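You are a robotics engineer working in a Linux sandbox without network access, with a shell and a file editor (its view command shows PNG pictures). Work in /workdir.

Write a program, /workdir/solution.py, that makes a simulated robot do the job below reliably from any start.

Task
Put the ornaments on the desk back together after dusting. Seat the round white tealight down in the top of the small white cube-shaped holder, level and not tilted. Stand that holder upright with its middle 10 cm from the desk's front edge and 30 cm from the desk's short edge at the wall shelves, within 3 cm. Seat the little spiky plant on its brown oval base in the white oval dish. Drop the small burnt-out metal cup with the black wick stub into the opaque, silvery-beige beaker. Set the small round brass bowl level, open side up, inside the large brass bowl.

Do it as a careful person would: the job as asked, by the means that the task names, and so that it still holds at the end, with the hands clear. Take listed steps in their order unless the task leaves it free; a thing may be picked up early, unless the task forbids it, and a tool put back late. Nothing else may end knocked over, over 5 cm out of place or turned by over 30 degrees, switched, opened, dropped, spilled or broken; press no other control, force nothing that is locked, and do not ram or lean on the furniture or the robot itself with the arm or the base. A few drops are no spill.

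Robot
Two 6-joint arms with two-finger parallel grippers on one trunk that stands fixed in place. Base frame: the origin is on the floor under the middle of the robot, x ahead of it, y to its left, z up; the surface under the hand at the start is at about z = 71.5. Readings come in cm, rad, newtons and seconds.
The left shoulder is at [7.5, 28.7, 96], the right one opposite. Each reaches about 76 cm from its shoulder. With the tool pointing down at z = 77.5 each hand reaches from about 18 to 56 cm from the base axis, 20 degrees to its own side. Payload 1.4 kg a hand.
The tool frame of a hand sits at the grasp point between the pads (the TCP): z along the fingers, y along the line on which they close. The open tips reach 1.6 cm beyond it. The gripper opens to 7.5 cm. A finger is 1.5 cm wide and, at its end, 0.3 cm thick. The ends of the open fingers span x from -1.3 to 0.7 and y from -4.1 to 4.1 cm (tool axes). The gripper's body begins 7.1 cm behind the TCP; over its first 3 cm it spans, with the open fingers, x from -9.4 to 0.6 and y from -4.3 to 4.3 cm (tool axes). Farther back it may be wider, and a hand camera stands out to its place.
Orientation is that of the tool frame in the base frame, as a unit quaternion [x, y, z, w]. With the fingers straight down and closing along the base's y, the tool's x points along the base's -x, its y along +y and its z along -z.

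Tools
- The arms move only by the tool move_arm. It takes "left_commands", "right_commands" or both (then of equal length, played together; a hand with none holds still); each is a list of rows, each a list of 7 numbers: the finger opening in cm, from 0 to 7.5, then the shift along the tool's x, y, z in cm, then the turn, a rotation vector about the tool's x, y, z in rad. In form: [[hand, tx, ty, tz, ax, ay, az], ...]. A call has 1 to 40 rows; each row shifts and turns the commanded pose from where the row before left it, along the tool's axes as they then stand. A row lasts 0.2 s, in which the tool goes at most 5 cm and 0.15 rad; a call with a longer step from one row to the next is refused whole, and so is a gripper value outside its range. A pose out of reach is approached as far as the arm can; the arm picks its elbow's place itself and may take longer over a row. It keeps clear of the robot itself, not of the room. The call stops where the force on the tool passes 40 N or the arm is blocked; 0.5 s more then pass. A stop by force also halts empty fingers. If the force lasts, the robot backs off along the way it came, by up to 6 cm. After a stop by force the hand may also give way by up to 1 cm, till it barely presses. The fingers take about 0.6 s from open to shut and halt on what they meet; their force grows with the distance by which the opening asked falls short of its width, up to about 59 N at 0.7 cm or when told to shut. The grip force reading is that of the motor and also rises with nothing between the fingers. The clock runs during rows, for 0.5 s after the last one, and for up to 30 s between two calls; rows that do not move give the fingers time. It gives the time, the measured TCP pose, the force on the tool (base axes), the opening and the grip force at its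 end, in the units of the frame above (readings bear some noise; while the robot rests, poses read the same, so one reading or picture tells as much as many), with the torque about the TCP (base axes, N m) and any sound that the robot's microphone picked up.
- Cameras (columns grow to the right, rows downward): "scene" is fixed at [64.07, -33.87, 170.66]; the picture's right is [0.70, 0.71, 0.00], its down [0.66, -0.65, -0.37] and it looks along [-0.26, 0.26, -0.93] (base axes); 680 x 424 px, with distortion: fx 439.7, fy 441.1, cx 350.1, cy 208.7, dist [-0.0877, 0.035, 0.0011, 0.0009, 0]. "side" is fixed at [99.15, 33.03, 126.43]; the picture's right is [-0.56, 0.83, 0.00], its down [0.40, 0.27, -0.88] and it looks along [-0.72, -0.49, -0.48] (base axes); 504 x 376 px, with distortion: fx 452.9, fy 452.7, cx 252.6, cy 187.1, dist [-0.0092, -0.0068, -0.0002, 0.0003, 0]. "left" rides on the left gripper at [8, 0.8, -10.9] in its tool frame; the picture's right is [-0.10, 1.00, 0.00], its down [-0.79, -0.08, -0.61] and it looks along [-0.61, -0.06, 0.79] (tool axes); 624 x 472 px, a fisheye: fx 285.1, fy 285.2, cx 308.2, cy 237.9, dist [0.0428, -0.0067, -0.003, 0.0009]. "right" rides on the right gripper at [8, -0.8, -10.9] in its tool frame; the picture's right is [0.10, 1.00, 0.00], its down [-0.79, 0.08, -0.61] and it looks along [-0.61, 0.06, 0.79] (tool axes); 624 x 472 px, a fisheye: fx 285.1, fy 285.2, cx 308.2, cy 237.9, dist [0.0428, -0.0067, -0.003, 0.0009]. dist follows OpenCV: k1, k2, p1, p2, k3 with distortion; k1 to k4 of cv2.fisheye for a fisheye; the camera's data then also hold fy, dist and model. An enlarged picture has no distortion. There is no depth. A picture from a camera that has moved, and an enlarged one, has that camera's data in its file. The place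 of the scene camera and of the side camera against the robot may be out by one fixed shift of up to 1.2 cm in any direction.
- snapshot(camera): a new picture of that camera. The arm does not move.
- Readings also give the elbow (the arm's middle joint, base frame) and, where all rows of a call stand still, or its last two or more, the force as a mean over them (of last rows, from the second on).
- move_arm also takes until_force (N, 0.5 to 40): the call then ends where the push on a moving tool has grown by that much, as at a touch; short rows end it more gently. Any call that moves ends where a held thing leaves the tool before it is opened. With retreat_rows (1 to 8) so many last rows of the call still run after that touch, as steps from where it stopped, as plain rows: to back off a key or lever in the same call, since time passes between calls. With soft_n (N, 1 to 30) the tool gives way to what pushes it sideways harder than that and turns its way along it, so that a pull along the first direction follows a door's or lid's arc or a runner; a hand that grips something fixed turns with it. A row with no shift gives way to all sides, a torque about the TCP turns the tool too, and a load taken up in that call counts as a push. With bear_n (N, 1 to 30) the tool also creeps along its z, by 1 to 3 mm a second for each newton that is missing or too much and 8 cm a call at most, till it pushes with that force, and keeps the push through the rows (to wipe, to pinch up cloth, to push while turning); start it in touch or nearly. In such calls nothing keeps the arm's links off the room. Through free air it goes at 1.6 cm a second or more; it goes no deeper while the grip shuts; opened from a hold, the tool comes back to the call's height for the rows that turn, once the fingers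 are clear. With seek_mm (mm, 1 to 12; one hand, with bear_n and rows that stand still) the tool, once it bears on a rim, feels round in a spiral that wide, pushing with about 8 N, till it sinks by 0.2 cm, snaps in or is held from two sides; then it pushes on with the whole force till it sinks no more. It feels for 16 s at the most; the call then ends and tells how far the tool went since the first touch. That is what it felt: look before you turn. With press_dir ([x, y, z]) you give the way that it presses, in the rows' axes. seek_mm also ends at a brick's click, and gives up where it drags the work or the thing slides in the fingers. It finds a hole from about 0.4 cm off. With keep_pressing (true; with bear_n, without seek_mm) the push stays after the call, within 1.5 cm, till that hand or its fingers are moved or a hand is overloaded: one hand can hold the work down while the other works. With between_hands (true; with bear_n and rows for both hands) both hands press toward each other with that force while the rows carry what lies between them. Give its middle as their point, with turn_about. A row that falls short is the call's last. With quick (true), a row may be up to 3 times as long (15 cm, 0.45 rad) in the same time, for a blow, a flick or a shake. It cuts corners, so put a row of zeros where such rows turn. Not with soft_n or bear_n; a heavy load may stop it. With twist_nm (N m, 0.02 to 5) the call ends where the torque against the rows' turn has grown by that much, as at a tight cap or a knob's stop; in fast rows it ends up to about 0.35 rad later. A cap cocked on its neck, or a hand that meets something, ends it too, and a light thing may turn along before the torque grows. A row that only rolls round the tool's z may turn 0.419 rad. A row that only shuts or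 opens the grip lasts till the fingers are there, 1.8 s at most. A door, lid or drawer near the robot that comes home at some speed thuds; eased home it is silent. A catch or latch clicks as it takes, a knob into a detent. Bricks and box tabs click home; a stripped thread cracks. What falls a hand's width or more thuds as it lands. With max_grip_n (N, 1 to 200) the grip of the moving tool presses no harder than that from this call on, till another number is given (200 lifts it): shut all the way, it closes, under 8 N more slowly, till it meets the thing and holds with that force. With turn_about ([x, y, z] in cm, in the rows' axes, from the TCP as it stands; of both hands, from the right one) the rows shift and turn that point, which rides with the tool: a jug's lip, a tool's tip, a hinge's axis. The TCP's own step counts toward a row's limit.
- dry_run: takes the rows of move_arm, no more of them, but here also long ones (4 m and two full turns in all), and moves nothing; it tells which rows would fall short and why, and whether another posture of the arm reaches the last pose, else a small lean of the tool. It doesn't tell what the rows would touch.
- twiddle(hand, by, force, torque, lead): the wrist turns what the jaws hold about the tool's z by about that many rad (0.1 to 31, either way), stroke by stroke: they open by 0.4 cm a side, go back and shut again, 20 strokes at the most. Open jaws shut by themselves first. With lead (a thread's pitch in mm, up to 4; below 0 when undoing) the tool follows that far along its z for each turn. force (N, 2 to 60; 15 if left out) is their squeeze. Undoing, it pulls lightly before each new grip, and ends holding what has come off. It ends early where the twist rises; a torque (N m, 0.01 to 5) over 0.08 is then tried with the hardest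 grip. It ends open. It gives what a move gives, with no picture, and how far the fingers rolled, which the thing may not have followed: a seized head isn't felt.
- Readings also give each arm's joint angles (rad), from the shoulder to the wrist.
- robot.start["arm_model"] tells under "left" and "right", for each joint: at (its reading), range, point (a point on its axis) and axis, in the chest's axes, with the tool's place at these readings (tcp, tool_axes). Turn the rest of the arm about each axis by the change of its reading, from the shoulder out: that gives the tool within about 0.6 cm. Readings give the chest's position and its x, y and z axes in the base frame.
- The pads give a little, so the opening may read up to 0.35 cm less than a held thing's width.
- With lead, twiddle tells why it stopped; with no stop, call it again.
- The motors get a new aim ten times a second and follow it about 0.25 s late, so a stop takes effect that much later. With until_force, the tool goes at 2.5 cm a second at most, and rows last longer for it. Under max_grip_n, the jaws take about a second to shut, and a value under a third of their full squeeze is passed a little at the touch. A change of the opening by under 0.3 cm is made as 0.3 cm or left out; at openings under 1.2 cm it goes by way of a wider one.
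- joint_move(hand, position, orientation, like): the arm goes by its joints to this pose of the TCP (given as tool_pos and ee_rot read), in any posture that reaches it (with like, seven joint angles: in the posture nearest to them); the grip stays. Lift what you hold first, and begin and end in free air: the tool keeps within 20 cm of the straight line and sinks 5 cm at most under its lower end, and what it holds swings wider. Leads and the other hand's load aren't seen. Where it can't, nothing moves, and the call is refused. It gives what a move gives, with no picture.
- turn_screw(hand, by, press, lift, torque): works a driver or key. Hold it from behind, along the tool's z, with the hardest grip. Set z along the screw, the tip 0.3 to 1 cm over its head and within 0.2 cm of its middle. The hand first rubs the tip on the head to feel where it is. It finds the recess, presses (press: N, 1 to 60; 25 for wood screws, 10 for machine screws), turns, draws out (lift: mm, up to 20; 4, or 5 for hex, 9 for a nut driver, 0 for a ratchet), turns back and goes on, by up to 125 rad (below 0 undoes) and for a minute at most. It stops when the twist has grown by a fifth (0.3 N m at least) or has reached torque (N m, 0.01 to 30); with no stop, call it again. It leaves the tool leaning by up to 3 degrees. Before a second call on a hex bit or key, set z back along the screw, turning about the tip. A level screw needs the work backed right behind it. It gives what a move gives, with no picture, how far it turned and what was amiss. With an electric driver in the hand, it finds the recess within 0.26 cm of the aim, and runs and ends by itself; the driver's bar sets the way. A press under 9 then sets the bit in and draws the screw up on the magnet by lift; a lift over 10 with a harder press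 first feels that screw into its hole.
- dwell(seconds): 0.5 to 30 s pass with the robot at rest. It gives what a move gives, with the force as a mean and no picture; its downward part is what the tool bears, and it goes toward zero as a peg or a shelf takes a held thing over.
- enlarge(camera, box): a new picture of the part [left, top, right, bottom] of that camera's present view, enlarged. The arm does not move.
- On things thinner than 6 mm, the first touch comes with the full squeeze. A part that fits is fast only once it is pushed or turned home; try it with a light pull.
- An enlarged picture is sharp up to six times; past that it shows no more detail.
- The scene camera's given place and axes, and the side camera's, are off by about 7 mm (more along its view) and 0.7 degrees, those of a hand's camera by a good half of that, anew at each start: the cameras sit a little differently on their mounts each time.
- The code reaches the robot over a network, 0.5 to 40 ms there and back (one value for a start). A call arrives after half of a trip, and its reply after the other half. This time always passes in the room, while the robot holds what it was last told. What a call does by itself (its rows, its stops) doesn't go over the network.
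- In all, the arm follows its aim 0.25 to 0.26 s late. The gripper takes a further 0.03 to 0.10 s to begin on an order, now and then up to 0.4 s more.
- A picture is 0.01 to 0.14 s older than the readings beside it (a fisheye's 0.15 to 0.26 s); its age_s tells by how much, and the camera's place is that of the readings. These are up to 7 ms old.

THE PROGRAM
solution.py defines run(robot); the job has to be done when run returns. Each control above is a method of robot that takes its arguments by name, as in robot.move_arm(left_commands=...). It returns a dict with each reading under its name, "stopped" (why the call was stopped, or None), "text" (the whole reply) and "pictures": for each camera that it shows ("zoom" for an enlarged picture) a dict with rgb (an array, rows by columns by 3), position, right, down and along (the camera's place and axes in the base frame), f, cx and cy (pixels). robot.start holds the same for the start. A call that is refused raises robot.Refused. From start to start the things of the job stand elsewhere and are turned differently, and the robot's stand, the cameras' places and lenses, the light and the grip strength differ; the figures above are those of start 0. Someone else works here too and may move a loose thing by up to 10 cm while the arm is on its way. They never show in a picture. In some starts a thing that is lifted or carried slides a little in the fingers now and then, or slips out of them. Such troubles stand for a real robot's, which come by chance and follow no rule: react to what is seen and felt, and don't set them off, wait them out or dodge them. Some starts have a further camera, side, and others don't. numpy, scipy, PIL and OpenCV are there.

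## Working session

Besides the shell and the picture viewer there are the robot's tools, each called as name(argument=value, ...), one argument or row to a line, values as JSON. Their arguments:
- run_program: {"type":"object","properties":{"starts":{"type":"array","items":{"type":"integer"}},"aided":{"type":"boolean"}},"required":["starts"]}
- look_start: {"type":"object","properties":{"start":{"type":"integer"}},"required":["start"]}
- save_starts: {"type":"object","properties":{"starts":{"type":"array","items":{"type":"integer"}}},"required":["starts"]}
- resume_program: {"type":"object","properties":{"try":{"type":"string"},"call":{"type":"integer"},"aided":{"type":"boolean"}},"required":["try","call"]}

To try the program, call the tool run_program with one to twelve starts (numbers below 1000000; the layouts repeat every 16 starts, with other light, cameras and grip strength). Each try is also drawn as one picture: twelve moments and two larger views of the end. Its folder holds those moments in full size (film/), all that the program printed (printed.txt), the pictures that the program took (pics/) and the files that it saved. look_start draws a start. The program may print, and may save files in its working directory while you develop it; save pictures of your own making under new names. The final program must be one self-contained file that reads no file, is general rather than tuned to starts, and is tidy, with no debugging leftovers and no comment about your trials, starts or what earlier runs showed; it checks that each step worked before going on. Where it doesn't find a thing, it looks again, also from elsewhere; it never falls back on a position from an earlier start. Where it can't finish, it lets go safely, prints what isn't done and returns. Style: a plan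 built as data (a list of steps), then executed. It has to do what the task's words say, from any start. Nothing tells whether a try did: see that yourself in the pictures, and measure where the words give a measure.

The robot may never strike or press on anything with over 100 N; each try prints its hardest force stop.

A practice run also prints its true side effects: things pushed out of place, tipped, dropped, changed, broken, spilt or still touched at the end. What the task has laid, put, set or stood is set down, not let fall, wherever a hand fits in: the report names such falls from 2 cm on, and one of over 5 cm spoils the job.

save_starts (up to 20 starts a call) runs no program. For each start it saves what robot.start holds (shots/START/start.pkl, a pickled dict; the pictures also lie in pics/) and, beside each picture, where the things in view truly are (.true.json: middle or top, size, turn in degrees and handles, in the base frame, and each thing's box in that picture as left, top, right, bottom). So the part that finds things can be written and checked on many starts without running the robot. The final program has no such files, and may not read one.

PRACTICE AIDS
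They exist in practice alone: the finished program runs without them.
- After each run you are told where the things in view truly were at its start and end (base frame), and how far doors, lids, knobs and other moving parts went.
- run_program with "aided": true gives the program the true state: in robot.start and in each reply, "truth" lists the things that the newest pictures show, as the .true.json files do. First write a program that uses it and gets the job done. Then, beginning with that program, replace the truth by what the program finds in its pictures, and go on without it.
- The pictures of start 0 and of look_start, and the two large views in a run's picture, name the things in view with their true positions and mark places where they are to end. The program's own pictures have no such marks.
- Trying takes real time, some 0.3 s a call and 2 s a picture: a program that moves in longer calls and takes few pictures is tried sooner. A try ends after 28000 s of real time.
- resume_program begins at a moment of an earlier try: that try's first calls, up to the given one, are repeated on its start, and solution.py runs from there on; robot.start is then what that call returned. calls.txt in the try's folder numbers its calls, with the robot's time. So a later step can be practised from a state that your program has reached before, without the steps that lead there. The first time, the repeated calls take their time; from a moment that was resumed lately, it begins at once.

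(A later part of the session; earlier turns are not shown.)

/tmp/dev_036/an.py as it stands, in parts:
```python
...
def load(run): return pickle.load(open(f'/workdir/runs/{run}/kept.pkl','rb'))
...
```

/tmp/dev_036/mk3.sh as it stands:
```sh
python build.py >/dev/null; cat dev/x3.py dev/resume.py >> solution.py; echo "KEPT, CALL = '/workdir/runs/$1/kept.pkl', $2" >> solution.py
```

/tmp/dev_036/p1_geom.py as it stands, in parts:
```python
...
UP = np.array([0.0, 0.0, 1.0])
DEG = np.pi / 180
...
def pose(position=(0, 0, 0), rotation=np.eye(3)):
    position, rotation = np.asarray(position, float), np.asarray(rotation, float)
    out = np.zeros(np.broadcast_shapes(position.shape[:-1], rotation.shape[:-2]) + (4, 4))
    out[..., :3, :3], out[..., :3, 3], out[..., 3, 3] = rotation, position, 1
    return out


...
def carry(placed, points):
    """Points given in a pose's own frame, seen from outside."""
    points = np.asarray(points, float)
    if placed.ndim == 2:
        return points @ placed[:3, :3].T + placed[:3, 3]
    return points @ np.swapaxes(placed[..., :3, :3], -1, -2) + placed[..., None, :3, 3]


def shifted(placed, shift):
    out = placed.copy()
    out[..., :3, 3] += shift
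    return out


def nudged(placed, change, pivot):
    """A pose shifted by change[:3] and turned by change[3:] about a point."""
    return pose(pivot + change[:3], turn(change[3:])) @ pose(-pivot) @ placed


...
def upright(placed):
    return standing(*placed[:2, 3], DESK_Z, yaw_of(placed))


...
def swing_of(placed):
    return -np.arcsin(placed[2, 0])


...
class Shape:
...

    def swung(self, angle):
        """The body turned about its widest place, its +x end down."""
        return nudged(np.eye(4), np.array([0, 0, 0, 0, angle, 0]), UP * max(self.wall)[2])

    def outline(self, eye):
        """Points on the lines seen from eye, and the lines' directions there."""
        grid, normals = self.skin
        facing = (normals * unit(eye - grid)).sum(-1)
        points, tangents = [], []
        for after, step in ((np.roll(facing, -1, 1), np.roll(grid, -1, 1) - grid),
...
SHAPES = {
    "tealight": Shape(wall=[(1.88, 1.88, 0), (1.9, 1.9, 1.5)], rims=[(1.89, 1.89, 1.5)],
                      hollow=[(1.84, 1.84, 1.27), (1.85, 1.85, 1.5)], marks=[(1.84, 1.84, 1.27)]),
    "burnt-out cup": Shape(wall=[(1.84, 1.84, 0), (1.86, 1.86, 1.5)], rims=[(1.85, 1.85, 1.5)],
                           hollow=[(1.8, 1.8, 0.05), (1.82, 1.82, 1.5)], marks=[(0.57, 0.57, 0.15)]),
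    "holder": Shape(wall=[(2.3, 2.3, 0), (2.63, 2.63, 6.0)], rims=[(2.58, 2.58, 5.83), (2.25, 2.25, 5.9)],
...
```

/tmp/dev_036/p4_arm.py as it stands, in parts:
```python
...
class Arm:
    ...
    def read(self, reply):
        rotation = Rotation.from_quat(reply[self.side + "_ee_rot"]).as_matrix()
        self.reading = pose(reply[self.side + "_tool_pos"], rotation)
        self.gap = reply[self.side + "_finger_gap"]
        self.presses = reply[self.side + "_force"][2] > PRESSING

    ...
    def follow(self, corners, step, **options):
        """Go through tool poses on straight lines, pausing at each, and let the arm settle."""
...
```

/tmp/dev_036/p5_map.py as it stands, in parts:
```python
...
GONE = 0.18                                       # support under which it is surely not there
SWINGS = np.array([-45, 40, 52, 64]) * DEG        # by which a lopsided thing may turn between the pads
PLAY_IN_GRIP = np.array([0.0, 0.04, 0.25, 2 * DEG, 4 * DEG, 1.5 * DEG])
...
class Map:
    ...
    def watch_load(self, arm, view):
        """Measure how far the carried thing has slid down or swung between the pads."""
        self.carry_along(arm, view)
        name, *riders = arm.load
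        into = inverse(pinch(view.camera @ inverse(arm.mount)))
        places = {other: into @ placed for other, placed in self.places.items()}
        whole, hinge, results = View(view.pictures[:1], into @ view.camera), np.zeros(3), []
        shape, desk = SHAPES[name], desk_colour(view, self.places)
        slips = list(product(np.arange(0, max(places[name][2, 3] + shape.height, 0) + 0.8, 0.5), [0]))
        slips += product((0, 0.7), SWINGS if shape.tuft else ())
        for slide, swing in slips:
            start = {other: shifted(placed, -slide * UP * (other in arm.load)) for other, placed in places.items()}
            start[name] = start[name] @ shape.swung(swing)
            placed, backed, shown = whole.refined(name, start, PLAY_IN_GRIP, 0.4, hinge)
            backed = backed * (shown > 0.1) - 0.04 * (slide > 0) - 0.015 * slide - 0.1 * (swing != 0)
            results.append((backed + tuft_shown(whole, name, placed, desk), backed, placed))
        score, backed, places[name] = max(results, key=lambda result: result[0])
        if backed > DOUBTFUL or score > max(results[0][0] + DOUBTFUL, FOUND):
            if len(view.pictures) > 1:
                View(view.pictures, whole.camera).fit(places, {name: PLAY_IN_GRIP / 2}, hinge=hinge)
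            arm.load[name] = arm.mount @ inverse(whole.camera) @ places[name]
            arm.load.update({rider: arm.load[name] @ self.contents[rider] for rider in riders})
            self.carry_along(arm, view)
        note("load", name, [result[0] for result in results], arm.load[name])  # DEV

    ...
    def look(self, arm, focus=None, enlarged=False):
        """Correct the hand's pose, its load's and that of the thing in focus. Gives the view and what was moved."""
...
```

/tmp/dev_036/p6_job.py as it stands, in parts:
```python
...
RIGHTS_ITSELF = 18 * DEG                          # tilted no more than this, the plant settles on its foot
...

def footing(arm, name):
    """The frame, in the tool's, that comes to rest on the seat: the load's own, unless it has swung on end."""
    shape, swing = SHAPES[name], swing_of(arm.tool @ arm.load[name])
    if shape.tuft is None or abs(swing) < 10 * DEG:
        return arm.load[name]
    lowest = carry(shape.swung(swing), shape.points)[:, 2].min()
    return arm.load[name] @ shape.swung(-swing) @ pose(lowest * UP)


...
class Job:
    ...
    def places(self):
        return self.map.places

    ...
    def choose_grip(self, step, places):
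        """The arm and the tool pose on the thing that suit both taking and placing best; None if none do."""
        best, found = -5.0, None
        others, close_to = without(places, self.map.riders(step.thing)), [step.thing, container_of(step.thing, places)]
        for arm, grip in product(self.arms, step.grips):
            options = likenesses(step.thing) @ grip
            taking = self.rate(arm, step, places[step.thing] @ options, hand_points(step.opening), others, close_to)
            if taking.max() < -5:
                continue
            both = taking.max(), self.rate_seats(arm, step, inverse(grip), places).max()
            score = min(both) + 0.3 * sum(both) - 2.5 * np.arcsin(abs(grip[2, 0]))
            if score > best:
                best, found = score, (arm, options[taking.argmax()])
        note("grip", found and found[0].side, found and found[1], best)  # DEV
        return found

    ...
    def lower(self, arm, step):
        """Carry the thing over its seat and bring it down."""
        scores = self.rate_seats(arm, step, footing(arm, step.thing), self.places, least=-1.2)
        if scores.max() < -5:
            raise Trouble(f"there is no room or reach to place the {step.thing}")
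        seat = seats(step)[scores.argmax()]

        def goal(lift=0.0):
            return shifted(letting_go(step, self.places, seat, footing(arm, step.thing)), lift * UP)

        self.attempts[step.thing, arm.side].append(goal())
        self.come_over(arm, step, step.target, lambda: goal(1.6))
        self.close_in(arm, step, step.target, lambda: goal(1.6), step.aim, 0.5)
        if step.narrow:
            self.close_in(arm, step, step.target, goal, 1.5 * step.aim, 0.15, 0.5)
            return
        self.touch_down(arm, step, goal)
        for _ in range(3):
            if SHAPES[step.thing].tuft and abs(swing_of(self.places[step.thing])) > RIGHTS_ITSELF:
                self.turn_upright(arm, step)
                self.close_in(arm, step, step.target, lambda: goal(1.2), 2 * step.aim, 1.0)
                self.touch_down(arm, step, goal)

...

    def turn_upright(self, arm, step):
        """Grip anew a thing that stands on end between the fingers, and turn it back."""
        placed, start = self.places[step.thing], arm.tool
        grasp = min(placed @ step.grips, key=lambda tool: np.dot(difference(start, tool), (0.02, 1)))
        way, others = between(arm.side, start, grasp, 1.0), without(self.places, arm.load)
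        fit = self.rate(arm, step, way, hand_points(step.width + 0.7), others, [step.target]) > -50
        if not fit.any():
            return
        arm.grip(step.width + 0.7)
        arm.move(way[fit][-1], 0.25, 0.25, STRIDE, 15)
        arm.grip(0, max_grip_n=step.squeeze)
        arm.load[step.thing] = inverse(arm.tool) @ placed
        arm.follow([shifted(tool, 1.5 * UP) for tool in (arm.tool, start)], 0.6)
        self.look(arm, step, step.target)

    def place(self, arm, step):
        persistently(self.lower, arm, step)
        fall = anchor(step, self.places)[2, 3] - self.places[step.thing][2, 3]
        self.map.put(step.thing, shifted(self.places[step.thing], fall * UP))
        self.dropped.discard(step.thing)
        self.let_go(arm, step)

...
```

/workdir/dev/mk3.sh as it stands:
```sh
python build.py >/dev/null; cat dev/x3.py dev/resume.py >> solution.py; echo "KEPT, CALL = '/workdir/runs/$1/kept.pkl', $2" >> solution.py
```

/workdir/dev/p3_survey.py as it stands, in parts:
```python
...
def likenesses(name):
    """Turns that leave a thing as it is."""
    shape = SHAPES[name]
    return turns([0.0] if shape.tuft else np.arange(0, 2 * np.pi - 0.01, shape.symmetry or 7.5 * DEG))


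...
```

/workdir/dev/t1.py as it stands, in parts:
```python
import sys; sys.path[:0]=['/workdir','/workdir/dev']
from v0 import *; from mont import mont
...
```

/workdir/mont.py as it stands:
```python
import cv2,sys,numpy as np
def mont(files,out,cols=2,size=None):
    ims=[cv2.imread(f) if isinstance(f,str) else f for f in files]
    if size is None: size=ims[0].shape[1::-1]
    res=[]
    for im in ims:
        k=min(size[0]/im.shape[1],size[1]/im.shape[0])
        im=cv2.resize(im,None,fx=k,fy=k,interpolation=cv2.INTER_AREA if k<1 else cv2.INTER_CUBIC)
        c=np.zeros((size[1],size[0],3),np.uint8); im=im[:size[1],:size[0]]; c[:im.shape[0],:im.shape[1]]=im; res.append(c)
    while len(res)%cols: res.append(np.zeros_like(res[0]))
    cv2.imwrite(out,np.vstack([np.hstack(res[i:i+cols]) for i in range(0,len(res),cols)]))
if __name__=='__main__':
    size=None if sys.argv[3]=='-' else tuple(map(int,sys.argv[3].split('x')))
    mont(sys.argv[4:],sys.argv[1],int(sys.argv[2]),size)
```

```bash
cd /workdir && cat dev/t48.py && cat dev/harness.py dev/resume.py && cat dev/p2_vision.py
```

```text
from an import *
LAST=[]
def note(*a):
    if a[0]=='resting': LAST[:]=a[1]
find_thing.__globals__['note']=note
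class R: pass
r=R(); r.start=pickle.load(open('shots/0/start.pkl','rb')); M={'survey':[],'down':[]}
for d in [d for b in sys.argv[1:] for d in sorted(glob.glob(f'runs/{b}*'))]:
    run=os.path.basename(d)
    if not os.path.exists(d+'/kept.pkl'): continue
    seen=set()
    for k in load(run):
        t=tru(k).get('plant')
        if t is None or k['tag']=='look' or t[2]<60: continue
        key=(k['tag'],*t.round(0))
        if key in seen or (k['tag']=='down' and length(k['camera'][:2,3]-t[:2])>13): continue
        seen.add(key); v=view_of(run,k); P=without(k['places'],['plant']); LAST.clear()
        if k['tag']=='down':
            m=Map(r,None); m.places=P; ok=m.find_near(v,'plant',np.r_[t[:2],DESK_Z],5,0.3); g=m.places.get('plant')
        else: g,s=find_thing(v,'plant',P,Overhead(v,8).guesses('plant',desk_colour(v,P)))
        if not LAST: print(run,k['n'],k['tag'],'none',t[3]); continue
        S=[a+b for a,b in LAST]; mg=max(S[0],S[2])-max(S[1],S[3])
        if t[3]>10 or mg<0.2: print(run,k['n'],k['tag'],t[3:],None if g is None else (round(swing_of(g)/DEG),round(yaw_of(g)/DEG)),np.array(LAST).ravel(),round(mg,2),flush=True)
        if t[3]<=10: M[k['tag']].append(mg)
print({k:(len(v),np.percentile(v,[0,10,50])) for k,v in M.items() if v})


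# ---- DEV harness
import pickle, time, traceback
np.set_printoptions(precision=2, suppress=True, linewidth=200)
_LOG = open("log.txt", "w"); _KEPT = []; _STATE = {"n": 0, "t": 0, "truth": None, "pic": 0}
def _fmt(v):
    if isinstance(v, np.ndarray) and v.shape == (4, 4): return f"{v[:3,3]} yaw {yaw_of(v)/DEG:.0f} tilt {tilt_of(v)/DEG:.1f}"
    if isinstance(v, (float, np.floating)): return f"{v:.2f}"
    if isinstance(v, (list, tuple)): return "[" + " ".join(map(_fmt, v)) + "]"
    if isinstance(v, dict): return "{" + " ".join(f"{k}:{_fmt(x)}" for k, x in v.items()) + "}"
    return str(v)
def note(*a): print(f"#{_STATE['n']} {_STATE['t']:.0f}s", *map(_fmt, a), file=_LOG, flush=True)
def keep(tag, view, places, arm=None):
    _KEPT.append(dict(tag=tag, n=_STATE["n"], camera=view.camera.copy(), places={k: v.copy() for k, v in places.items()}, truth=_STATE["truth"],
        pics=[p.data for p in view.pictures], arm=arm and dict(side=arm.side, gap=arm.gap, tool=arm.tool, reading=arm.reading, mount=arm.mount, load=dict(arm.load))))
    if arm: note("drift", arm.offset, turn_vector(arm.twist) / DEG, "tool", arm.tool[:3, 3])
_init = Picture.__init__
def _init2(self, data):
    _init(self, data); self.data = {k: v for k, v in data.items() if k != "rgb"}
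Picture.__init__ = _init2
class _Spy:
    def __init__(s, robot): s._r = robot; s.start = robot.start; s.Refused = robot.Refused
    def __getattr__(s, name):
        def call(**k):
            r = getattr(s._r, name)(**k); _STATE["n"] += 1; _STATE["t"] = r.get("t", _STATE["t"])
            for p in r.get("pictures", {}).values(): p["call"] = _STATE["n"]; _STATE["pic"] += 1; p["index"] = _STATE["pic"]
            if name == "snapshot" and r.get("truth"): _STATE["truth"] = r["truth"]
            if name == "move_arm":
                h = "left" if "left_commands" in k else "right"; rows = np.array(k[h + "_commands"])
                print(f"   m{_STATE['n']} {h[0]} n={len(rows)} g={rows[0,0]:.1f} d={rows[:,1:4].sum(0)} pos={r[h+'_tool_pos']} F={r[h+'_force']} gap={r[h+'_finger_gap']} gf={r[h+'_finger_force']}",
                      r["stopped"] or "", "REACH " + str([v for x, v in r.items() if "out of reach" in x]) + str(r[h + "_joint angles"]) if "out of reach" in r["text"] else "", [x for x in r if "sound" in x and r[x]] and str([r[x] for x in r if "sound" in x]) or "", file=_LOG, flush=True)
            return r
        return call
SLIPS = []
_send = Arm.send; _RNG = np.random.default_rng()
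def _send2(self, rows, **options):
    name = next(iter(self.load), None)
    if name in SLIPS and len(rows) > 7 and not options and self.opening == 0 and _RNG.random() < (0.25 if len(rows) < 11 else 1):
        SLIPS.remove(name); k = int(_RNG.integers(3, min(len(rows), 38) - 3)); gap = min(self.gap + 0.7, 7.5)
        commands = [[0.0 if i < k else float(gap), *map(float, row)] for i, row in enumerate(rows[:k + 3])]
        self.read(self.robot.move_arm(**{self.side + "_commands": commands})); _send(self, np.zeros((4, 6)))
        note("INJECT", name, k, len(rows), self.tool[:3, 3]); return "the held thing left the tool"
    return _send(self, rows, **options)
Arm.send = _send2
_run = run
def run(robot):
    t0 = time.time()
    try: _run(_Spy(robot))
    except Exception: note(traceback.format_exc()); print(traceback.format_exc()[-400:])
    finally:
        pickle.dump(_KEPT, open("kept.pkl", "wb")); note("real", time.time() - t0, "cpu", time.process_time())

_inner = _run
def _run(robot):
    start = dict(robot.dwell(seconds=0.5)); start["pictures"] = {}
    for c in ("scene", "left", "right"): start["pictures"].update(robot.snapshot(camera=c)["pictures"])
    robot.start = start
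    _inner(robot)
# ---------------------------------------------------------------- pictures

def look_up(image, pixels):
    """Interpolated values of an image at any array of pixel places; zero outside."""
    flat = np.asarray(pixels, np.float32).reshape(-1, 2)
    padded = np.vstack([flat, np.zeros((1024 - len(flat) % 1024, 2), np.float32)]).reshape(-1, 1024, 2)
    values = cv2.remap(image, padded, None, cv2.INTER_LINEAR)
    return values.reshape((-1,) + image.shape[2:])[:len(flat)].reshape(pixels.shape[:-1] + image.shape[2:])


def blur(image, sigma):
    return cv2.GaussianBlur(image, (0, 0), sigma)


class Edges:
    """The gradients of an image, and how strong one must be to stand out of the grain."""

    def __init__(self, rgb, least_grain=1.0):
        smooth = blur(rgb.astype(np.float32), 0.9)
        self.dx, self.dy = cv2.Sobel(smooth, -1, 1, 0) / 8, cv2.Sobel(smooth, -1, 0, 1) / 8
        self.power = (self.dx ** 2 + self.dy ** 2).mean(-1)
        lit = (smooth.max(-1) < 245) & (smooth.min(-1) > 60)
        self.grain = np.clip(2.5 * np.sqrt(np.percentile(self.power[lit], 30)), least_grain, 3.0) if lit.any() else 3.0
        self.blurred = {}

    @cached_property
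    def directions(self):
        """Edge directions as doubled angles, nearly of length one whatever the contrast."""
        doubled = np.dstack([(self.dx ** 2 - self.dy ** 2).mean(-1), 2 * (self.dx * self.dy).mean(-1)])
        return doubled / (cv2.dilate(self.power, np.ones((3, 3))) + self.grain ** 2)[..., None]

    def widened(self, sigma):
        if sigma not in self.blurred:
            self.blurred[sigma] = blur(self.directions, sigma) * sigma
        return self.blurred[sigma]

    def across(self, pixels, normals, reach):
        """Offsets along the normals at which edges run the right way, and their weights."""
        steps = np.arange(-reach - 1, reach + 1.5)
        places = pixels[:, None] + steps[:, None] * normals[:, None]
        dx, dy = look_up(self.dx, places), look_up(self.dy, places)
        nx, ny = normals[:, 0, None, None], normals[:, 1, None, None]
        right = np.sqrt(((dx * nx + dy * ny) ** 2).mean(-1))
        wrong = np.sqrt(((dy * nx - dx * ny) ** 2).mean(-1))[:, 1:-1]
        before, here, after = right[:, :-2], right[:, 1:-1], right[:, 2:]
        peak = (here > before) & (here >= after)
        offsets = steps[1:-1] + peak * 0.5 * (before - after) / np.minimum(before - 2 * here + after, -1e-6)
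        strength = np.maximum(here - 1.5 * wrong, 0) ** 2
        return offsets, peak * strength / (strength + self.grain ** 2)


def doubled_angle(normals):
    return np.c_[normals[:, 0] ** 2 - normals[:, 1] ** 2, 2 * normals[:, 0] * normals[:, 1]]


class Picture:
    """One picture with its lens. Points are given in the camera's own frame."""

    def __init__(self, data):
        self.rgb = data["rgb"]
        axes = np.array([data["right"], data["down"], data["along"]], float).T
        self.stated_pose = pose(data["position"], Rotation.from_matrix(axes).as_matrix())
        self.focal = np.array([data["f"], data.get("fy", data["f"])])
        self.middle = np.array([data["cx"], data["cy"]])
        self.distortion = data.get("dist")
        self.fisheye = data.get("model") == "fisheye"
        self.gain = np.ones(3, np.float32)
        self.free = np.zeros(self.rgb.shape[:2], np.uint8)
        self.free[3:-3, 3:-3] = 1
        if self.fisheye:
            dark = cv2.morphologyEx((self.rgb.max(-1) < 12).astype(np.uint8), cv2.MORPH_OPEN, np.ones((7, 7)))
            self.free[cv2.dilate(dark, np.ones((11, 11))) > 0] = 0

    @cached_property
    def edges(self):
        return Edges(self.rgb)

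    @cached_property
    def hue_edges(self):
        light = np.log(blur(self.rgb.astype(np.float32), 0.6) + 15)
        return Edges(128 + 130 * (light[..., :2] - light[..., 2:]), least_grain=2.5)

    def project(self, points):
        if self.fisheye:
            off = length(points[..., :2]) + 1e-9
            angle = np.minimum(np.arctan2(off, points[..., 2]), 1.6)
            flat = points[..., :2] * (angle * np.polyval([*self.distortion[::-1], 1], angle ** 2) / off)[..., None]
        else:
            flat = np.clip(points[..., :2] / np.maximum(points[..., 2:], 1e-3), -4, 4)
            if self.distortion is not None:
                k1, k2, p1, p2, k3 = self.distortion
                x, y = flat[..., 0], flat[..., 1]
                r = x * x + y * y
                flat = np.stack([x * k + 2 * p1 * x * y + p2 * (r + 2 * x * x),
                                 y * k + 2 * p2 * x * y + p1 * (r + 2 * y * y)], -1)
        return flat * self.focal + self.middle

    def shows(self, pixels):
        return look_up(self.free, pixels) > 0

    def match_exposure(self, whole):
        """Give an enlarged picture the brightness of the whole picture that it is a part of."""
        rows, columns = np.mgrid[4:self.rgb.shape[0] - 4:6, 4:self.rgb.shape[1] - 4:6]
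        pixels = np.c_[columns.ravel(), rows.ravel()]
        there = whole.project(np.c_[(pixels - self.middle) / self.focal, np.ones(len(pixels))])
        own, other = look_up(self.rgb, pixels) + 1.0, look_up(whole.rgb, there) + 1.0
        fair = whole.shows(there) & (np.maximum(own, other).max(1) < 250) & (other.min(1) > 40)
        if fair.sum() > 50:
            self.gain = np.median(other[fair] / own[fair], 0).astype(np.float32)

    def cover(self, points):
        """Leave out the part of the picture that a body with these points takes up."""
        pixels = self.project(points[points[:, 2] > 0.5])
        hull = cv2.convexHull(pixels.round().astype(np.int32))
        cv2.fillConvexPoly(self.free, hull, 0)
        cv2.polylines(self.free, [hull], True, 0, max(2, int(0.03 * self.focal[0])))


@dataclass
class Line:
    """The visible outline of one thing in one picture, in the thing's frame."""
    name: str
    picture: Picture
    points: np.ndarray
    tangents: np.ndarray
    weights: np.ndarray

    @property
    def edges(self):
        return self.picture.hue_edges if SHAPES[self.name].brown else self.picture.edges


class View:
    """Pictures from one camera pose, and the matching of outlines against them."""

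    def __init__(self, pictures, camera):
        self.pictures, self.camera = pictures, camera

    def add(self, enlarged):
        enlarged.match_exposure(self.pictures[0])
        self.pictures.append(enlarged)

    def pixels(self, picture, points):
        return picture.project(carry(inverse(self.camera), points))

    def slant(self, point):
        """How far from straight above a point is seen."""
        return np.arccos(unit(self.camera[:3, 3] - point) @ UP)

    def colours(self, points):
        """Colours at points of the room, from the last picture that shows each; NaN if none."""
        out = np.full(points.shape, np.nan, np.float32)
        for picture in self.pictures:
            pixels = self.pixels(picture, points)
            shown = picture.shows(pixels)
            out[shown] = look_up(picture.rgb, pixels[shown]) * picture.gain
        return out

    def unhidden(self, points, places, own=None):
        free = np.ones(len(points), bool)
        for name, placed in places.items():
            if name not in (own, "desk"):
                back = inverse(placed)
                free &= ~SHAPES[name].hides(carry(back, points), carry(back, self.camera[:3, 3]))
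        return free

    def lines(self, name, places):
        """A thing's outline, each part in the last picture that shows it."""
        placed = places[name]
        points, tangents = SHAPES[name].outline(carry(inverse(placed), self.camera[:3, 3]))
        left = self.unhidden(carry(placed, points), places, name)
        found = []
        for picture in reversed(self.pictures):
            pixels = self.pixels(picture, carry(placed, points))
            take = left & picture.shows(pixels)
            if take.any():
                crowd = (length(pixels[take, None] - pixels[take]) < 2.5).sum(1)
                found.append(Line(name, picture, points[take], tangents[take], 1 / crowd))
            left &= ~take
        return found

    def trace(self, line, placed):
        """A line's points in the room, their pixels and normals, and pixels per cm of shift."""
        points = carry(placed, line.points)
        pixels = self.pixels(line.picture, points)
        slope = np.stack([(self.pixels(line.picture, points + step) - pixels) / 0.01
                          for step in 0.01 * np.eye(3)], -1)
        along = unit((slope @ (line.tangents @ placed[:3, :3].T)[..., None])[..., 0])
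        return points, pixels, np.c_[-along[:, 1], along[:, 0]], slope

    def support(self, name, places):
        """The share of a thing's visible outline that has edges under it, and the visible share."""
        total = backed = shown = 0.0
        for line in self.lines(name, places):
            _, pixels, normals, slope = self.trace(line, places[name])
            allowed = max(2.2, SHAPES[name].rough * np.median(length(normals[:, None] @ slope)))
            offsets, weights = line.edges.across(pixels, normals, round(allowed))
            backed += line.weights @ (weights * np.exp(-(offsets / allowed) ** 4)).max(1)
            total += line.weights.sum()
            shown += len(line.points)
        whole = len(SHAPES[name].outline(carry(inverse(places[name]), self.camera[:3, 3]))[0])
        return backed / max(total, 1e-9), shown / whole

    def search(self, lines, places, spread, pivot, effort=1.0):
        """The joint shift and turn of these lines that best brings them onto edges."""
        random = np.random.default_rng(0)
        traced = [(line, *self.trace(line, places[line.name])) for line in lines]
        best = np.zeros((1, 6))
        for count, scale, sigma, keep in ((3000, 1.0, 4.0, 30), (1500, 0.35, 2.8, 12), (600, 0.12, 1.6, 1)):
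            count = int(count * effort)
            tries = best[random.integers(len(best), size=count)] + scale * random.normal(size=(count, 6))
            tries[:len(best)] = best
            changes, score = tries * spread, np.zeros(count)
            for line, points, pixels, normals, slope in traced:
                motion = np.concatenate([slope, np.cross((points - pivot)[:, None], slope)], -1)
                moved = pixels + (changes @ motion.reshape(-1, 6).T).reshape(count, -1, 2)
                wanted = doubled_angle(normals) * line.weights[:, None]
                score += look_up(line.edges.widened(sigma), moved).reshape(count, -1) @ wanted.ravel()
            best = tries[np.argsort(0.1 * (tries ** 2).sum(1) - score)[:keep]]
        return best[0] * spread

    def fit(self, places, spreads, camera_spread=None, pivot=None, expected=None, hinge=None,
            reaches=(7, 5, 4, 3, 3, 2)):
        """Adjust the things named in spreads (about hinge or their feet) and the camera (about pivot) to the edges.

        A spread holds the expected error of three shifts and three turns; 0 keeps one fixed. The camera's
        counts from its expected pose.
        """
        lines = [line for name in spreads for line in self.lines(name, places)]
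        slots = {name: slice(6 * i + 6, 6 * i + 12) for i, name in enumerate(spreads)}
        pivot = self.camera[:3, 3].copy() if pivot is None else pivot
        prior = np.concatenate([np.zeros(6) if camera_spread is None else camera_spread, *spreads.values()])
        stiffness, total = 1 / np.maximum(prior, 1e-6) ** 2, np.zeros(len(prior))
        if expected is not None:
            total[:6] = nudge_between(expected, self.camera, pivot)
        for reach in reaches if lines else ():
            rows, found = [], []
            hinges = {name: places[name][:3, 3] if hinge is None else hinge for name in spreads}
            for line in lines:
                points, pixels, normals, slope = self.trace(line, places[line.name])
                push = (normals[:, None] @ slope)[:, 0]
                row = np.zeros((len(points), len(prior)))
                row[:, :6] = -np.c_[push, np.cross(points - pivot, push)]
                row[:, slots[line.name]] = np.c_[push, np.cross(points - hinges[line.name], push)]
                rows.append(row)
                found.append((*line.edges.across(pixels, normals, reach), line.weights))
            rows, change = np.vstack(rows), np.zeros(len(prior))
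            offsets, strengths, weights = map(np.concatenate, zip(*found))
            for _ in range(5):
                pull = strengths * np.exp(-0.5 * ((offsets - (rows @ change)[:, None]) / (0.45 * reach)) ** 2)
                mass = pull.sum(1) + 1e-9
                weighted = rows.T * (0.3 * weights * mass / (mass + 0.2))
                change = np.linalg.solve(weighted @ rows + np.diag(stiffness),
                                         weighted @ ((pull * offsets).sum(1) / mass) - stiffness * total)
            total += change
            self.camera = nudged(self.camera, change[:6], pivot)
            for name, slot in slots.items():
                places[name] = nudged(places[name], change[slot], hinges[name])

    def refined(self, name, places, freedom, effort=0.2, hinge=None):
        """A thing's pose fitted from where it is or from a search around there; also its support."""
        pivot, results = places[name][:3, 3] if hinge is None else hinge, []
        change = self.search(self.lines(name, places), places, freedom, pivot, effort)
        for start, handicap in ((places[name], 0.0), (nudged(places[name], change, pivot), 0.04)):
            trial = {**places, name: start}
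            self.fit(trial, {name: freedom}, hinge=hinge, reaches=(5, 4, 3, 2))
            backed, shown = self.support(name, trial)
            results.append((backed - handicap, (trial[name], backed, shown)))
        return max(results, key=lambda result: result[0])[1]


def spread_of(level=0.0, height=0.0, tilt=0.0, yaw=0.0):
    return np.array([level, level, height, tilt, tilt, yaw])
```

```bash
cd /workdir && cp -r dev /tmp/dev_037 && cat > /tmp/e1.py <<'EOF'
import sys; sys.path.insert(0,'/workdir/dev'); from ed import sub
sub('p1_geom.py','''    def swung(self, angle):
        """The body turned about its widest place, its +x end down."""
        return nudged(np.eye(4), np.array([0, 0, 0, 0, angle, 0]), UP * max(self.wall)[2])
''','''    def swung(self, angle):
        """The body turned about its waist, its +x end down."""
        return nudged(np.eye(4), np.array([0, 0, 0, 0, angle, 0]), self.waist)

    def righted(self, swing):
        """The swung body turned upright about the low edge of its foot."""
        edge = np.array([np.sign(swing) * self.wall[0][0], 0, 0])
        return nudged(np.eye(4), np.array([0, 0, 0, 0, -swing, 0]), edge)
''')
sub('p1_geom.py','''    @property
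    def radius(self):''','''    @property
    def waist(self):
        return UP * max(self.wall)[2]

    @property
    def radius(self):''')
sub('p6_job.py','''    lowest = carry(shape.swung(swing), shape.points)[:, 2].min()
    return arm.load[name] @ shape.swung(-swing) @ pose(lowest * UP)
''','''    return arm.load[name] @ shape.righted(swing) @ pose([2.5 * np.sin(swing), 0, 0])
''')
sub('p6_job.py','''def footing(arm, name):
    """The frame, in the tool's, that comes to rest on the seat: the load's own, unless it has swung on end."""
    shape, swing = SHAPES[name], swing_of(arm.tool @ arm.load[name])
    if shape.tuft is None or abs(swing) < 10 * DEG:
        return arm.load[name]
    return arm.load[name] @ shape.righted(swing) @ pose([2.5 * np.sin(swing), 0, 0])
''','''def on_end(name, placed):
    """By how much a lopsided thing has swung or tipped onto its end; 0 if it is about upright."""
    swing = swing_of(placed)
    return swing if SHAPES[name].tuft and abs(swing) > 12 * DEG else 0.0


def footing(arm, name):
    """The frame, in the tool's, that is brought onto the seat. A thing on end keeps room for its tuft."""
    swing = on_end(name, arm.tool @ arm.load[name])
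    return arm.load[name] @ SHAPES[name].righted(swing) @ pose([2.5 * np.sin(swing), 0, 0])
''')
sub('p6_job.py','''        for arm, grip in product(self.arms, step.grips):
            options = likenesses(step.thing) @ grip
''','''        level = SHAPES[step.thing].swung(-on_end(step.thing, places[step.thing]))
        for arm, grip in product(self.arms, step.grips):
            options = level @ likenesses(step.thing) @ grip
''')
sub('p6_job.py','''            if SHAPES[step.thing].tuft and abs(swing_of(self.places[step.thing])) > RIGHTS_ITSELF:
                self.turn_upright(arm, step)
''','''            if abs(on_end(step.thing, self.places[step.thing])) > RIGHTS_ITSELF:
                self.stand_up(arm, step)
''')
s=open('/workdir/dev/p6_job.py').read()
a=s.index('    def turn_upright'); b=s.index('    def place(self')
s=s[:a]+'''    def stand_up(self, arm, step):
        """With loosened fingers, draw a thing that rests on its end back onto its foot."""
        shape, placed = SHAPES[step.thing], self.places[step.thing]
        stood = placed @ shape.righted(swing_of(placed))
        arm.grip(0, max_grip_n=4)
        arm.follow([shifted(arm.tool, carry(stood - placed, shape.waist))], 0.4, until_force=18)
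        arm.grip(0, max_grip_n=step.squeeze)
        arm.load[step.thing] = arm.load[step.thing] @ shape.swung(-swing_of(placed))
        self.look(arm, step, step.target)

'''+s[b:]
open('/workdir/dev/p6_job.py','w').write(s)
sub('p5_map.py','''SWINGS = np.array([-45, 40, 52, 64]) * DEG        # by which a lopsided thing may turn between the pads''',
'''SWINGS = np.array([0, 14, 28, 40, 52, 64]) * DEG  # at which a lopsided thing may hang between the pads''')
sub('p5_map.py','''        slips += product((0, 0.7), SWINGS if shape.tuft else ())
''','''        slips += product((0, 0.7), SWINGS - swing_of(places[name]) if shape.tuft else ())
''')
EOF
python /tmp/e1.py; cat dev/t45.py; grep -n "load plant" runs/018_start82/log.txt | head -20; ls runs | tail -30 | tr '\n' ' '
```

```text
from an import *
class R: pass
r=R(); r.start=pickle.load(open('shots/0/start.pkl','rb')); LAST=[]
def note(*a): LAST[:]=a[2]
import an,common; common.note=note; Map.watch_load.__globals__['note']=note
for d in [d for b in sys.argv[1:] for d in sorted(glob.glob(f'runs/{b}*'))]:
    run=os.path.basename(d)
    if not os.path.exists(d+'/kept.pkl'): continue
    K=load(run); held=None; out=[]; t0=time.time()
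    for i,k in enumerate(K):
        a=k['arm']
        if not(a and 'plant' in a['load']): held=None; continue
        if held is None: held=inverse(K[i-1]['arm']['tool'])@K[i-1]['places']['plant']; fam='F180' if held[0,0]>0 else 'F0'
        m=Map(r,None); m.places=dict(k['places']); arm=Arm.__new__(Arm); arm.mount=a['mount']; arm.load={'plant':held}
        m.watch_load(arm,view_of(run,k)); held=arm.load['plant']; t=[x for x in k['truth'] if x['name']=='air plant']
        n=len(LAST)-2*len(SWINGS)
        out.append(f"{t[0]['tilt'] if t else '?'}>{swing_of(m.places['plant'])/DEG:.0f}({max(LAST[n:])-max(LAST[:n]):+.2f})")
    if out: print(run,fam,' '.join(out),round((time.time()-t0)/len(out),1),flush=True)
199:#127 214s load plant [0.49 0.44 0.46 0.29 0.23 0.08 0.06 0.05 0.02] [-0.59  0.13  4.59] yaw -1 tilt 173.1
204:#130 224s load plant [0.35 0.26 0.27 0.19 0.20 0.07 0.07 0.06 0.06] [-0.55  0.25  4.33] yaw 1 tilt 171.3
208:#132 228s load plant [0.28 0.27 0.21 0.22 0.12 0.14 0.05 0.08 0.10] [-0.55  0.25  4.33] yaw 1 tilt 171.3
212:#134 231s load plant [0.30 0.23 0.25 0.26 0.19 0.11 0.11 0.11 0.11] [-0.55  0.26  4.29] yaw 2 tilt 171.1
218:#138 237s load plant [0.31 0.25 0.24 0.21 0.12 0.15 0.17 0.20 0.18] [-0.54  0.25  4.38] yaw 3 tilt 171.3
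225:#142 242s load plant [0.27 0.22 0.20 0.21 0.23 0.21 0.15 0.12 0.14] [-0.54  0.25  4.38] yaw 3 tilt 171.3
031_start91 031_start92 032_start91 033_start91 034_start91 035_start100 035_start101 035_start102 035_start103 035_start104 035_start93 035_start94 035_start95 035_start96 035_start97 035_start98 035_start99 036_start105 036_start106 036_start107 036_start108 036_start109 036_start110 036_start111 036_start112 036_start113 036_start114 036_start115 036_start120 037_start105 
```

```bash
cd /workdir && bash dev/mk3.sh 018_start82 130 && cat dev/common.py | head -20; ls runs | grep -E "start(82|84|91|112)$" | tr '\n' ' '; grep -n "load plant" runs/036_start112/log.txt | cut -c1-200 | head
```

```text
import sys,pickle,glob,json,os,time
sys.path[:0]=['/workdir','/workdir/dev']
from mont import mont
from tools_truth import truth as _truth
for f in sorted(glob.glob('/workdir/dev/p[0-9]_*.py')): exec(compile(open(f).read(),f,'exec'))
np.set_printoptions(precision=2,suppress=True,linewidth=200)
NAMES={'tealight':'tealight','spent tealight':'burnt-out cup','tealight holder':'holder','air plant':'plant','oval dish':'dish','candle glass':'beaker','small metal bowl':'small bowl','large metal bowl':'large bowl'}
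def true_places(s):
    l=s%16; d={}
    for k in (l,l+16):
        if os.path.exists(f'/workdir/shots/{k}'): d={**_truth(k),**d}
    P={NAMES[k]:standing(*t['centre'][:2],71.5,t['yaw']*DEG) for k,t in d.items() if k in NAMES}
    if 'large bowl' not in P: P['large bowl']=standing(*d['metal bowl.top']['top'][:2],71.5)
    if 'dish' not in P: P['dish']=standing(*d['white dish.top']['top'][:2],71.5,d['white dish.top']['yaw']*DEG)
    c=d['desk.top']['top'] if 'desk.top' in d else [66.5,-35]
    P['desk']=standing(c[0]-42.5,c[1]+75,71.5)
    return P
def draw(view,places,picture=None,k=1,names=None):
    picture=picture or view.pictures[0]; v=View([picture],view.camera)
    im=picture.rgb[...,::-1].copy(); im[picture.free==0]=im[picture.free==0]*.7+[50,0,0]
018_start82 018_start84 020_start84 021_start84 022_start84 023_start84 024_start84 025_start84 027_start82 028_start84 031_start82 031_start91 032_start91 033_start91 034_start91 036_start112 210:#146 232s load plant [1.03 1.03 0.94 0.72 0.82 0.66 0.57 0.51 0.49 0.21 0.07 -0.00 -0.02 0.16 0.30 0.01 -0.03] [-0.79 -0.18  4.41] yaw -3 tilt 169.9
215:#149 240s load plant [0.19 0.13 0.19 0.31 0.34 0.63 0.62 0.62 0.58 0.03 0.81 0.69 0.62 -0.03 0.73 0.67 0.57] [-3.37  0.02  3.13] yaw -4 tilt 133.0
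219:#151 244s load plant [0.90 0.86 0.78 0.76 0.70 0.74 0.71 0.69 0.73 0.68 0.72 0.11 0.63 0.54 0.53 0.04 0.60 0.59 0.51] [-3.37  0.02  3.13] yaw -4 tilt 133.0
223:#153 247s load plant [0.89 0.77 0.77 0.75 0.74 0.70 0.68 0.68 0.68 0.69 0.69 0.10 0.59 0.56 0.52 0.03 0.57 0.58 0.51] [-3.37  0.02  3.13] yaw -4 tilt 133.0
227:#155 250s load plant [0.86 0.74 0.71 0.73 0.67 0.67 0.67 0.68 0.68 0.67 0.68 0.13 0.56 0.53 0.44 0.04 0.52 0.52 0.47] [-3.37  0.02  3.13] yaw -4 tilt 133.0
232:#157 253s load plant [0.81 0.74 0.66 0.66 0.66 0.64 0.63 0.63 0.65 0.64 0.68 0.06 0.52 0.51 0.45 0.03 0.51 0.50 0.44] [-3.37  0.02  3.13] yaw -4 tilt 133.0
237:#159 256s load plant [0.80 0.76 0.76 0.65 0.67 0.66 0.66 0.66 0.70 0.64 0.67 0.10 0.55 0.53 0.44 0.02 0.49 0.51 0.42] [-3.37  0.02  3.13] yaw -4 tilt 133.0
243:#162 260s load plant [0.89 0.83 0.74 0.76 0.71 0.67 0.68 0.63 0.60 0.59 0.11 0.54 0.46 0.38 0.02 0.50 0.44 0.38] [-3.42  0.03  3.04] yaw -4 tilt 131.6
251:#167 272s load plant [0.29 0.24 0.25 0.17 0.16 0.14 0.16 0.12 0.14 0.29 0.45 0.37 0.35 0.32 0.45 0.42 0.36] [-1.49  0.17  4.23] yaw -0 tilt 162.0
255:#169 275s load plant [0.40 0.34 0.34 0.34 0.31 0.27 0.11 0.09 0.10 0.38 0.20 0.22 0.19 0.18 0.14 0.16 0.13] [-1.13 -0.07  4.85] yaw 4 tilt 170.1
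```

resume_program(
  try="018_start82",
  call=130,
  aided=true,
)

```text
start 82: the program ran to its end; ended at 268 s after 30 calls; force stops 0; side effects: none; picture: runs/038_start82/film.png
truly, at the start (base frame, cm): tealight middle [42.0, -10.5, 72.3], turned 64.0 degrees; tealight holder top [39.6, -3.7, 75.3], turned 178.0 degrees; tealight holder middle [39.6, -3.7, 74.5], turned 178.0 degrees; desk top [71.5, -35.0, 71.5], turned -90.0 degrees; air plant middle [33.4, 30.6, 77.2], turned 90.0 degrees; white dish top [51.3, 12.9, 72.1], turned 92.0 degrees; spent tealight middle [35.6, -12.5, 72.3], turned -100.0 degrees; candle glass middle [54.1, -3.8, 76.2], turned 7.0 degrees; small metal bowl middle [36.5, -33.0, 74.2], turned 6.0 degrees; metal bowl top [58.0, -24.0, 71.9], turned -90.0 degrees; oval dish middle [51.3, 12.9, 74.3], turned 92.0 degrees; large metal bowl middle [58.0, -24.0, 75.2], turned -90.0 degrees
truly, at the end (base frame, cm): tealight middle [39.3, 9.4, 76.1], turned 76.0 degrees; tealight holder top [39.4, 9.4, 75.3], turned -90.0 degrees; tealight holder middle [39.4, 9.4, 74.5], turned -90.0 degrees; desk top [71.5, -35.0, 71.5], turned -90.0 degrees; air plant middle [55.1, 11.1, 77.5], turned -122.0 degrees; spent tealight middle [35.6, -12.5, 72.3], turned -100.0 degrees; candle glass middle [54.1, -3.8, 76.2], turned 7.0 degrees; small metal bowl middle [36.5, -33.0, 74.2], turned 6.0 degrees; metal bowl top [58.0, -24.0, 71.9], turned -90.0 degrees; oval dish middle [52.7, 12.2, 74.3], turned 70.0 degrees; massage ball middle [66.0, 7.0, 75.2], turned -90.0 degrees; ball tray middle [66.0, 3.0, 73.0], turned -90.0 degrees; massage ball middle [66.0, -1.0, 75.2], turned -90.0 degrees; dumbbell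 middle [69.0, 20.0, 74.1], turned 5.0 degrees; resistance tube grip middle [74.8, 9.6, 72.8], turned -90.0 degrees; dumbbell middle [68.0, 30.0, 74.1], turned -6.0 degrees
truly, parts that move: timer dial turns from 0 (shut) to 270 (open) degrees: 0 at the start, 0 to 0 on the way, 0 at the end
^^^
  File "solution.py", line 1593, in close_in
    self.watch(arm, step, focus, enlarged)
    ~~~~~~~~~~^^^^^^^^^^^^^^^^^^^^^^^^^^^^
  File "solution.py", line 1582, in watch
    for name in self.look(*arguments):
                ~~~~~~~~~^^^^^^^^^^^^
  File "solution.py", line 1577, in look
    raise Trouble(f"the {step.thing} has left the hand")
<run_path>.Trouble: the plant has left the hand
```

```bash
cd /workdir && cut -c1-220 runs/038_start82/log.txt | head -70
```

```text
#6 225s locate [0.79 0.79 0.79 0.79] {desk:0.88 dish:0.78 holde:0.76}
#6 225s load plant [0.35 0.30 0.28 0.25 0.17 0.09 0.10 0.10 0.11 0.26 0.26 0.29 0.55 0.87 0.68 0.20 0.18 0.43 0.56 0.87 0.88] [-4.07  0.27  3.17] yaw 20 tilt 120.3
#6 225s drift [-0.43  1.29  0.29] [-1.45  0.19 -1.17] tool [51.06 14.88 85.91]
   m7 l n=10 g=0.0 d=[ 4.16  0.17 -0.09] pos=[51.01, 9.41, 85.37] F=[3.9, -1.0, -1.2] gap=5.54 gf=27.8   
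#8 229s locate [0.71 0.71 0.71 0.71] {dish:0.57 beake:0.81 holde:0.72}
#8 229s load plant [1.06 1.15 1.15 1.13 1.10 0.88 0.85 0.83 0.78 0.72 0.67 0.21 0.27 0.63 0.96 0.97 0.98 0.21 0.28 0.59 1.04 1.05 1.03] [-4.32  0.77  3.93] yaw 18 tilt 116.5
#8 229s drift [-0.53  1.26  0.15] [-1.14  0.36 -1.42] tool [50.48 10.67 85.52]
   m9 l n=7 g=0.0 d=[-0.25  0.83  2.89] pos=[51.15, 9.33, 83.56] F=[-2.0, 0.7, 0.9] gap=5.54 gf=27.5   
#10 233s locate [0.70 0.70 0.70 0.70] {dish:0.54 beake:0.82 holde:0.72}
#10 233s load plant [1.18 1.11 1.15 1.09 0.90 0.82 0.76 0.73 0.70 0.17 0.19 0.98 1.03 1.09 1.05 0.16 0.22 0.88 1.00 1.02 1.00] [-4.33  0.81  3.93] yaw 18 tilt 116.3
#10 233s drift [-0.56  1.17  0.15] [-0.82  0.3  -1.6 ] tool [50.59 10.5  83.71]
   m11 l n=6 g=0.0 d=[-0.24  1.11  2.64] pos=[51.13, 9.23, 81.16] F=[0.5, 0.1, 3.1] gap=5.54 gf=27.7   
   m12 l n=4 g=0.0 d=[-0.11  0.39  0.32] pos=[51.05, 9.27, 80.89] F=[-3.9, 2.7, 2.6] gap=5.54 gf=28.4   
   m13 l n=4 g=0.0 d=[-0.08  0.32  0.05] pos=[51.04, 9.32, 80.84] F=[0.4, -0.4, 1.2] gap=5.54 gf=27.5   
   m14 l n=4 g=0.0 d=[-0.03  0.3   0.  ] pos=[50.57, 9.43, 80.27] F=[1.0, 0.5, 1.9] gap=5.54 gf=27.2   
   m15 l n=4 g=0.0 d=[ 0.05 -0.36 -0.41] pos=[50.44, 9.53, 80.33] F=[-1.9, 1.0, 0.5] gap=5.54 gf=27.5   
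   m16 l n=4 g=0.0 d=[ 0.13 -0.51 -0.3 ] pos=[50.62, 9.66, 80.87] F=[-3.4, 2.4, 0.3] gap=5.54 gf=27.8   
#17 243s locate [0.72 0.72 0.73 0.72] {dish:0.60 beake:0.86 holde:0.72}
#17 243s load plant [1.05 0.98 0.99 0.97 0.86 0.77 0.71 0.65 0.65 0.15 0.38 0.85 0.91 0.94 0.95 0.09 0.44 0.71 0.85 0.88 0.90] [-4.3   0.83  4.01] yaw 17 tilt 116.9
#17 243s drift [-0.48  1.25  0.09] [-0.94  0.5  -1.4 ] tool [50.14 10.91 80.96]
#17 243s close_in 13 [ 0.44 -0.28 -0.01] 3.23
   m18 l n=5 g=0.0 d=[ 0.18 -0.24  0.09] pos=[50.96, 9.51, 80.91] F=[-4.8, 1.9, 1.2] gap=5.54 gf=27.6   
#19 245s locate [0.72 0.72 0.72 0.72] {dish:0.56 beake:0.84 holde:0.71}
#19 245s load plant [1.03 0.97 0.97 0.94 0.83 0.80 0.70 0.69 0.61 0.09 0.40 0.83 0.92 0.94 0.94 0.12 0.30 0.77 0.89 0.90 0.91] [-4.3   0.83  4.  ] yaw 17 tilt 116.8
#19 245s drift [-0.48  1.3   0.14] [-0.89  0.39 -1.41] tool [50.48 10.81 81.05]
#19 245s close_in 13 [-0.08 -0.21 -0.14] 0.36
   m20 l n=9 g=0.0 d=[0.01 0.55 2.18] pos=[51.44, 9.09, 79.63] F=[1.0, 0.8, 4.2] gap=5.54 gf=27.8   
#21 249s locate [0.64 0.68 0.64 0.65] {dish:0.52 beake:0.79 holde:0.70}
#21 249s load plant [1.00 0.96 0.97 0.86 0.75 0.70 0.69 0.63 0.64 0.15 0.42 0.64 0.84 0.91 0.93 0.07 0.36 0.68 0.83 0.86 0.91] [-4.28  0.85  4.01] yaw 16 tilt 117.1
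#21 249s drift [-0.43  1.45  0.1 ] [-0.97  0.42 -1.24] tool [51.01 10.54 79.73]
#21 249s set_down [-0.89  0.24 -0.39]
   m22 l n=10 g=0.0 d=[-0.06  1.1   0.65] pos=[51.36, 9.06, 79.55] F=[-3.1, 1.3, 5.0] gap=5.54 gf=27.0   
#23 253s locate [0.70 0.70 0.70 0.71] {dish:0.58 beake:0.81 holde:0.71}
#23 253s load plant [0.99 0.94 0.93 0.80 0.76 0.67 0.60 0.59 0.57 0.07 0.32 0.83 0.85 0.89 0.92 0.05 0.27 0.66 0.82 0.84 0.85] [-4.27  0.85  4.01] yaw 16 tilt 117.3
#23 253s drift [-0.42  1.44  0.19] [-1.01  0.25 -1.11] tool [50.94 10.5  79.74]
#23 253s set_down [-0.77  0.   -0.39]
   m24 l n=8 g=0.0 d=[0.19 0.91 0.72] pos=[51.36, 8.99, 79.52] F=[-4.0, 2.7, 7.3] gap=5.54 gf=27.1   
#25 256s locate [0.69 0.69 0.69 0.70] {dish:0.57 beake:0.80 holde:0.71}
#25 256s load plant [0.92 0.86 0.87 0.74 0.66 0.63 0.58 0.53 0.54 0.06 0.40 0.77 0.79 0.83 0.87 0.02 0.32 0.63 0.79 0.78 0.77] [-4.26  0.84  4.02] yaw 16 tilt 117.4
#25 256s drift [-0.35  1.46  0.23] [-1.06  0.09 -1.16] tool [51.01 10.45 79.75]
#25 256s set_down [-0.79 -0.03 -0.39]
   m26 l n=1 g=0.0 d=[0. 0. 0.] pos=[51.35, 8.99, 79.51] F=[-3.4, 2.7, 7.3] gap=5.6 gf=7.2   
   m27 l n=16 g=0.0 d=[-5.01  0.52  0.1 ] pos=[52.21, 13.32, 77.84] F=[3.3, -0.3, 4.9] gap=5.47 gf=4.2   
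   m28 l n=1 g=0.0 d=[0. 0. 0.] pos=[52.37, 13.17, 78.21] F=[-1.2, 0.7, 6.4] gap=4.94 gf=29.2   
#29 264s locate [0.79 0.69 0.61 0.69] {dish:0.78 beake:0.82 holde:0.82}
#29 264s load plant [0.99 0.94 0.92 0.80 0.78 0.88 0.76 0.55 0.27 0.15 0.04 0.82 0.71 0.47 0.45 0.11 0.18] [-1.29  0.4   6.21] yaw -1 tilt 166.6
#29 264s drift [-0.61  1.39  0.41] [-1.66 -0.09 -0.75] tool [51.76 14.56 78.62]
   m30 l n=7 g=0.0 d=[ 1.39 -0.61 -0.69] pos=[52.29, 11.07, 80.37] F=[0.5, -0.5, -0.3] gap=0.06 gf=0.0 stopped in row 7 (left hand): the held thing left the tool; the commanded pose is now the measured one  
#30 268s Traceback (most recent call last):
  File "solution.py", line 1877, in run
    try: _run(_Spy(robot))
         ~~~~^^^^^^^^^^^^^
  File "solution.py", line 1897, in _run
    _inner(robot)
    ~~~~~~^^^^^^^
  File "solution.py", line 1890, in _run
    job.place(arm, step); job.inspect(step)
    ~~~~~~~~~^^^^^^^^^^^
  File "solution.py", line 1726, in place
    persistently(self.lower, arm, step)
    ~~~~~~~~~~~~^^^^^^^^^^^^^^^^^^^^^^^
  File "solution.py", line 1808, in persistently
    return action(*arguments)
  File "solution.py", line 1700, in lower
    self.close_in(arm, step, step.target, lambda: goal(1.2), 2 * step.aim, 1.0)
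    ~~~~~~~~~~~~~^^^^^^^^^^^^^^^^^^^^^^^^^^^^^^^^^^^^^^^^^^^^^^^^^^^^^^^^^^^^^^
  File "solution.py", line 1593, in close_in
    self.watch(arm, step, focus, enlarged)
    ~~~~~~~~~~^^^^^^^^^^^^^^^^^^^^^^^^^^^^
  File "solution.py", line 1582, in watch
```

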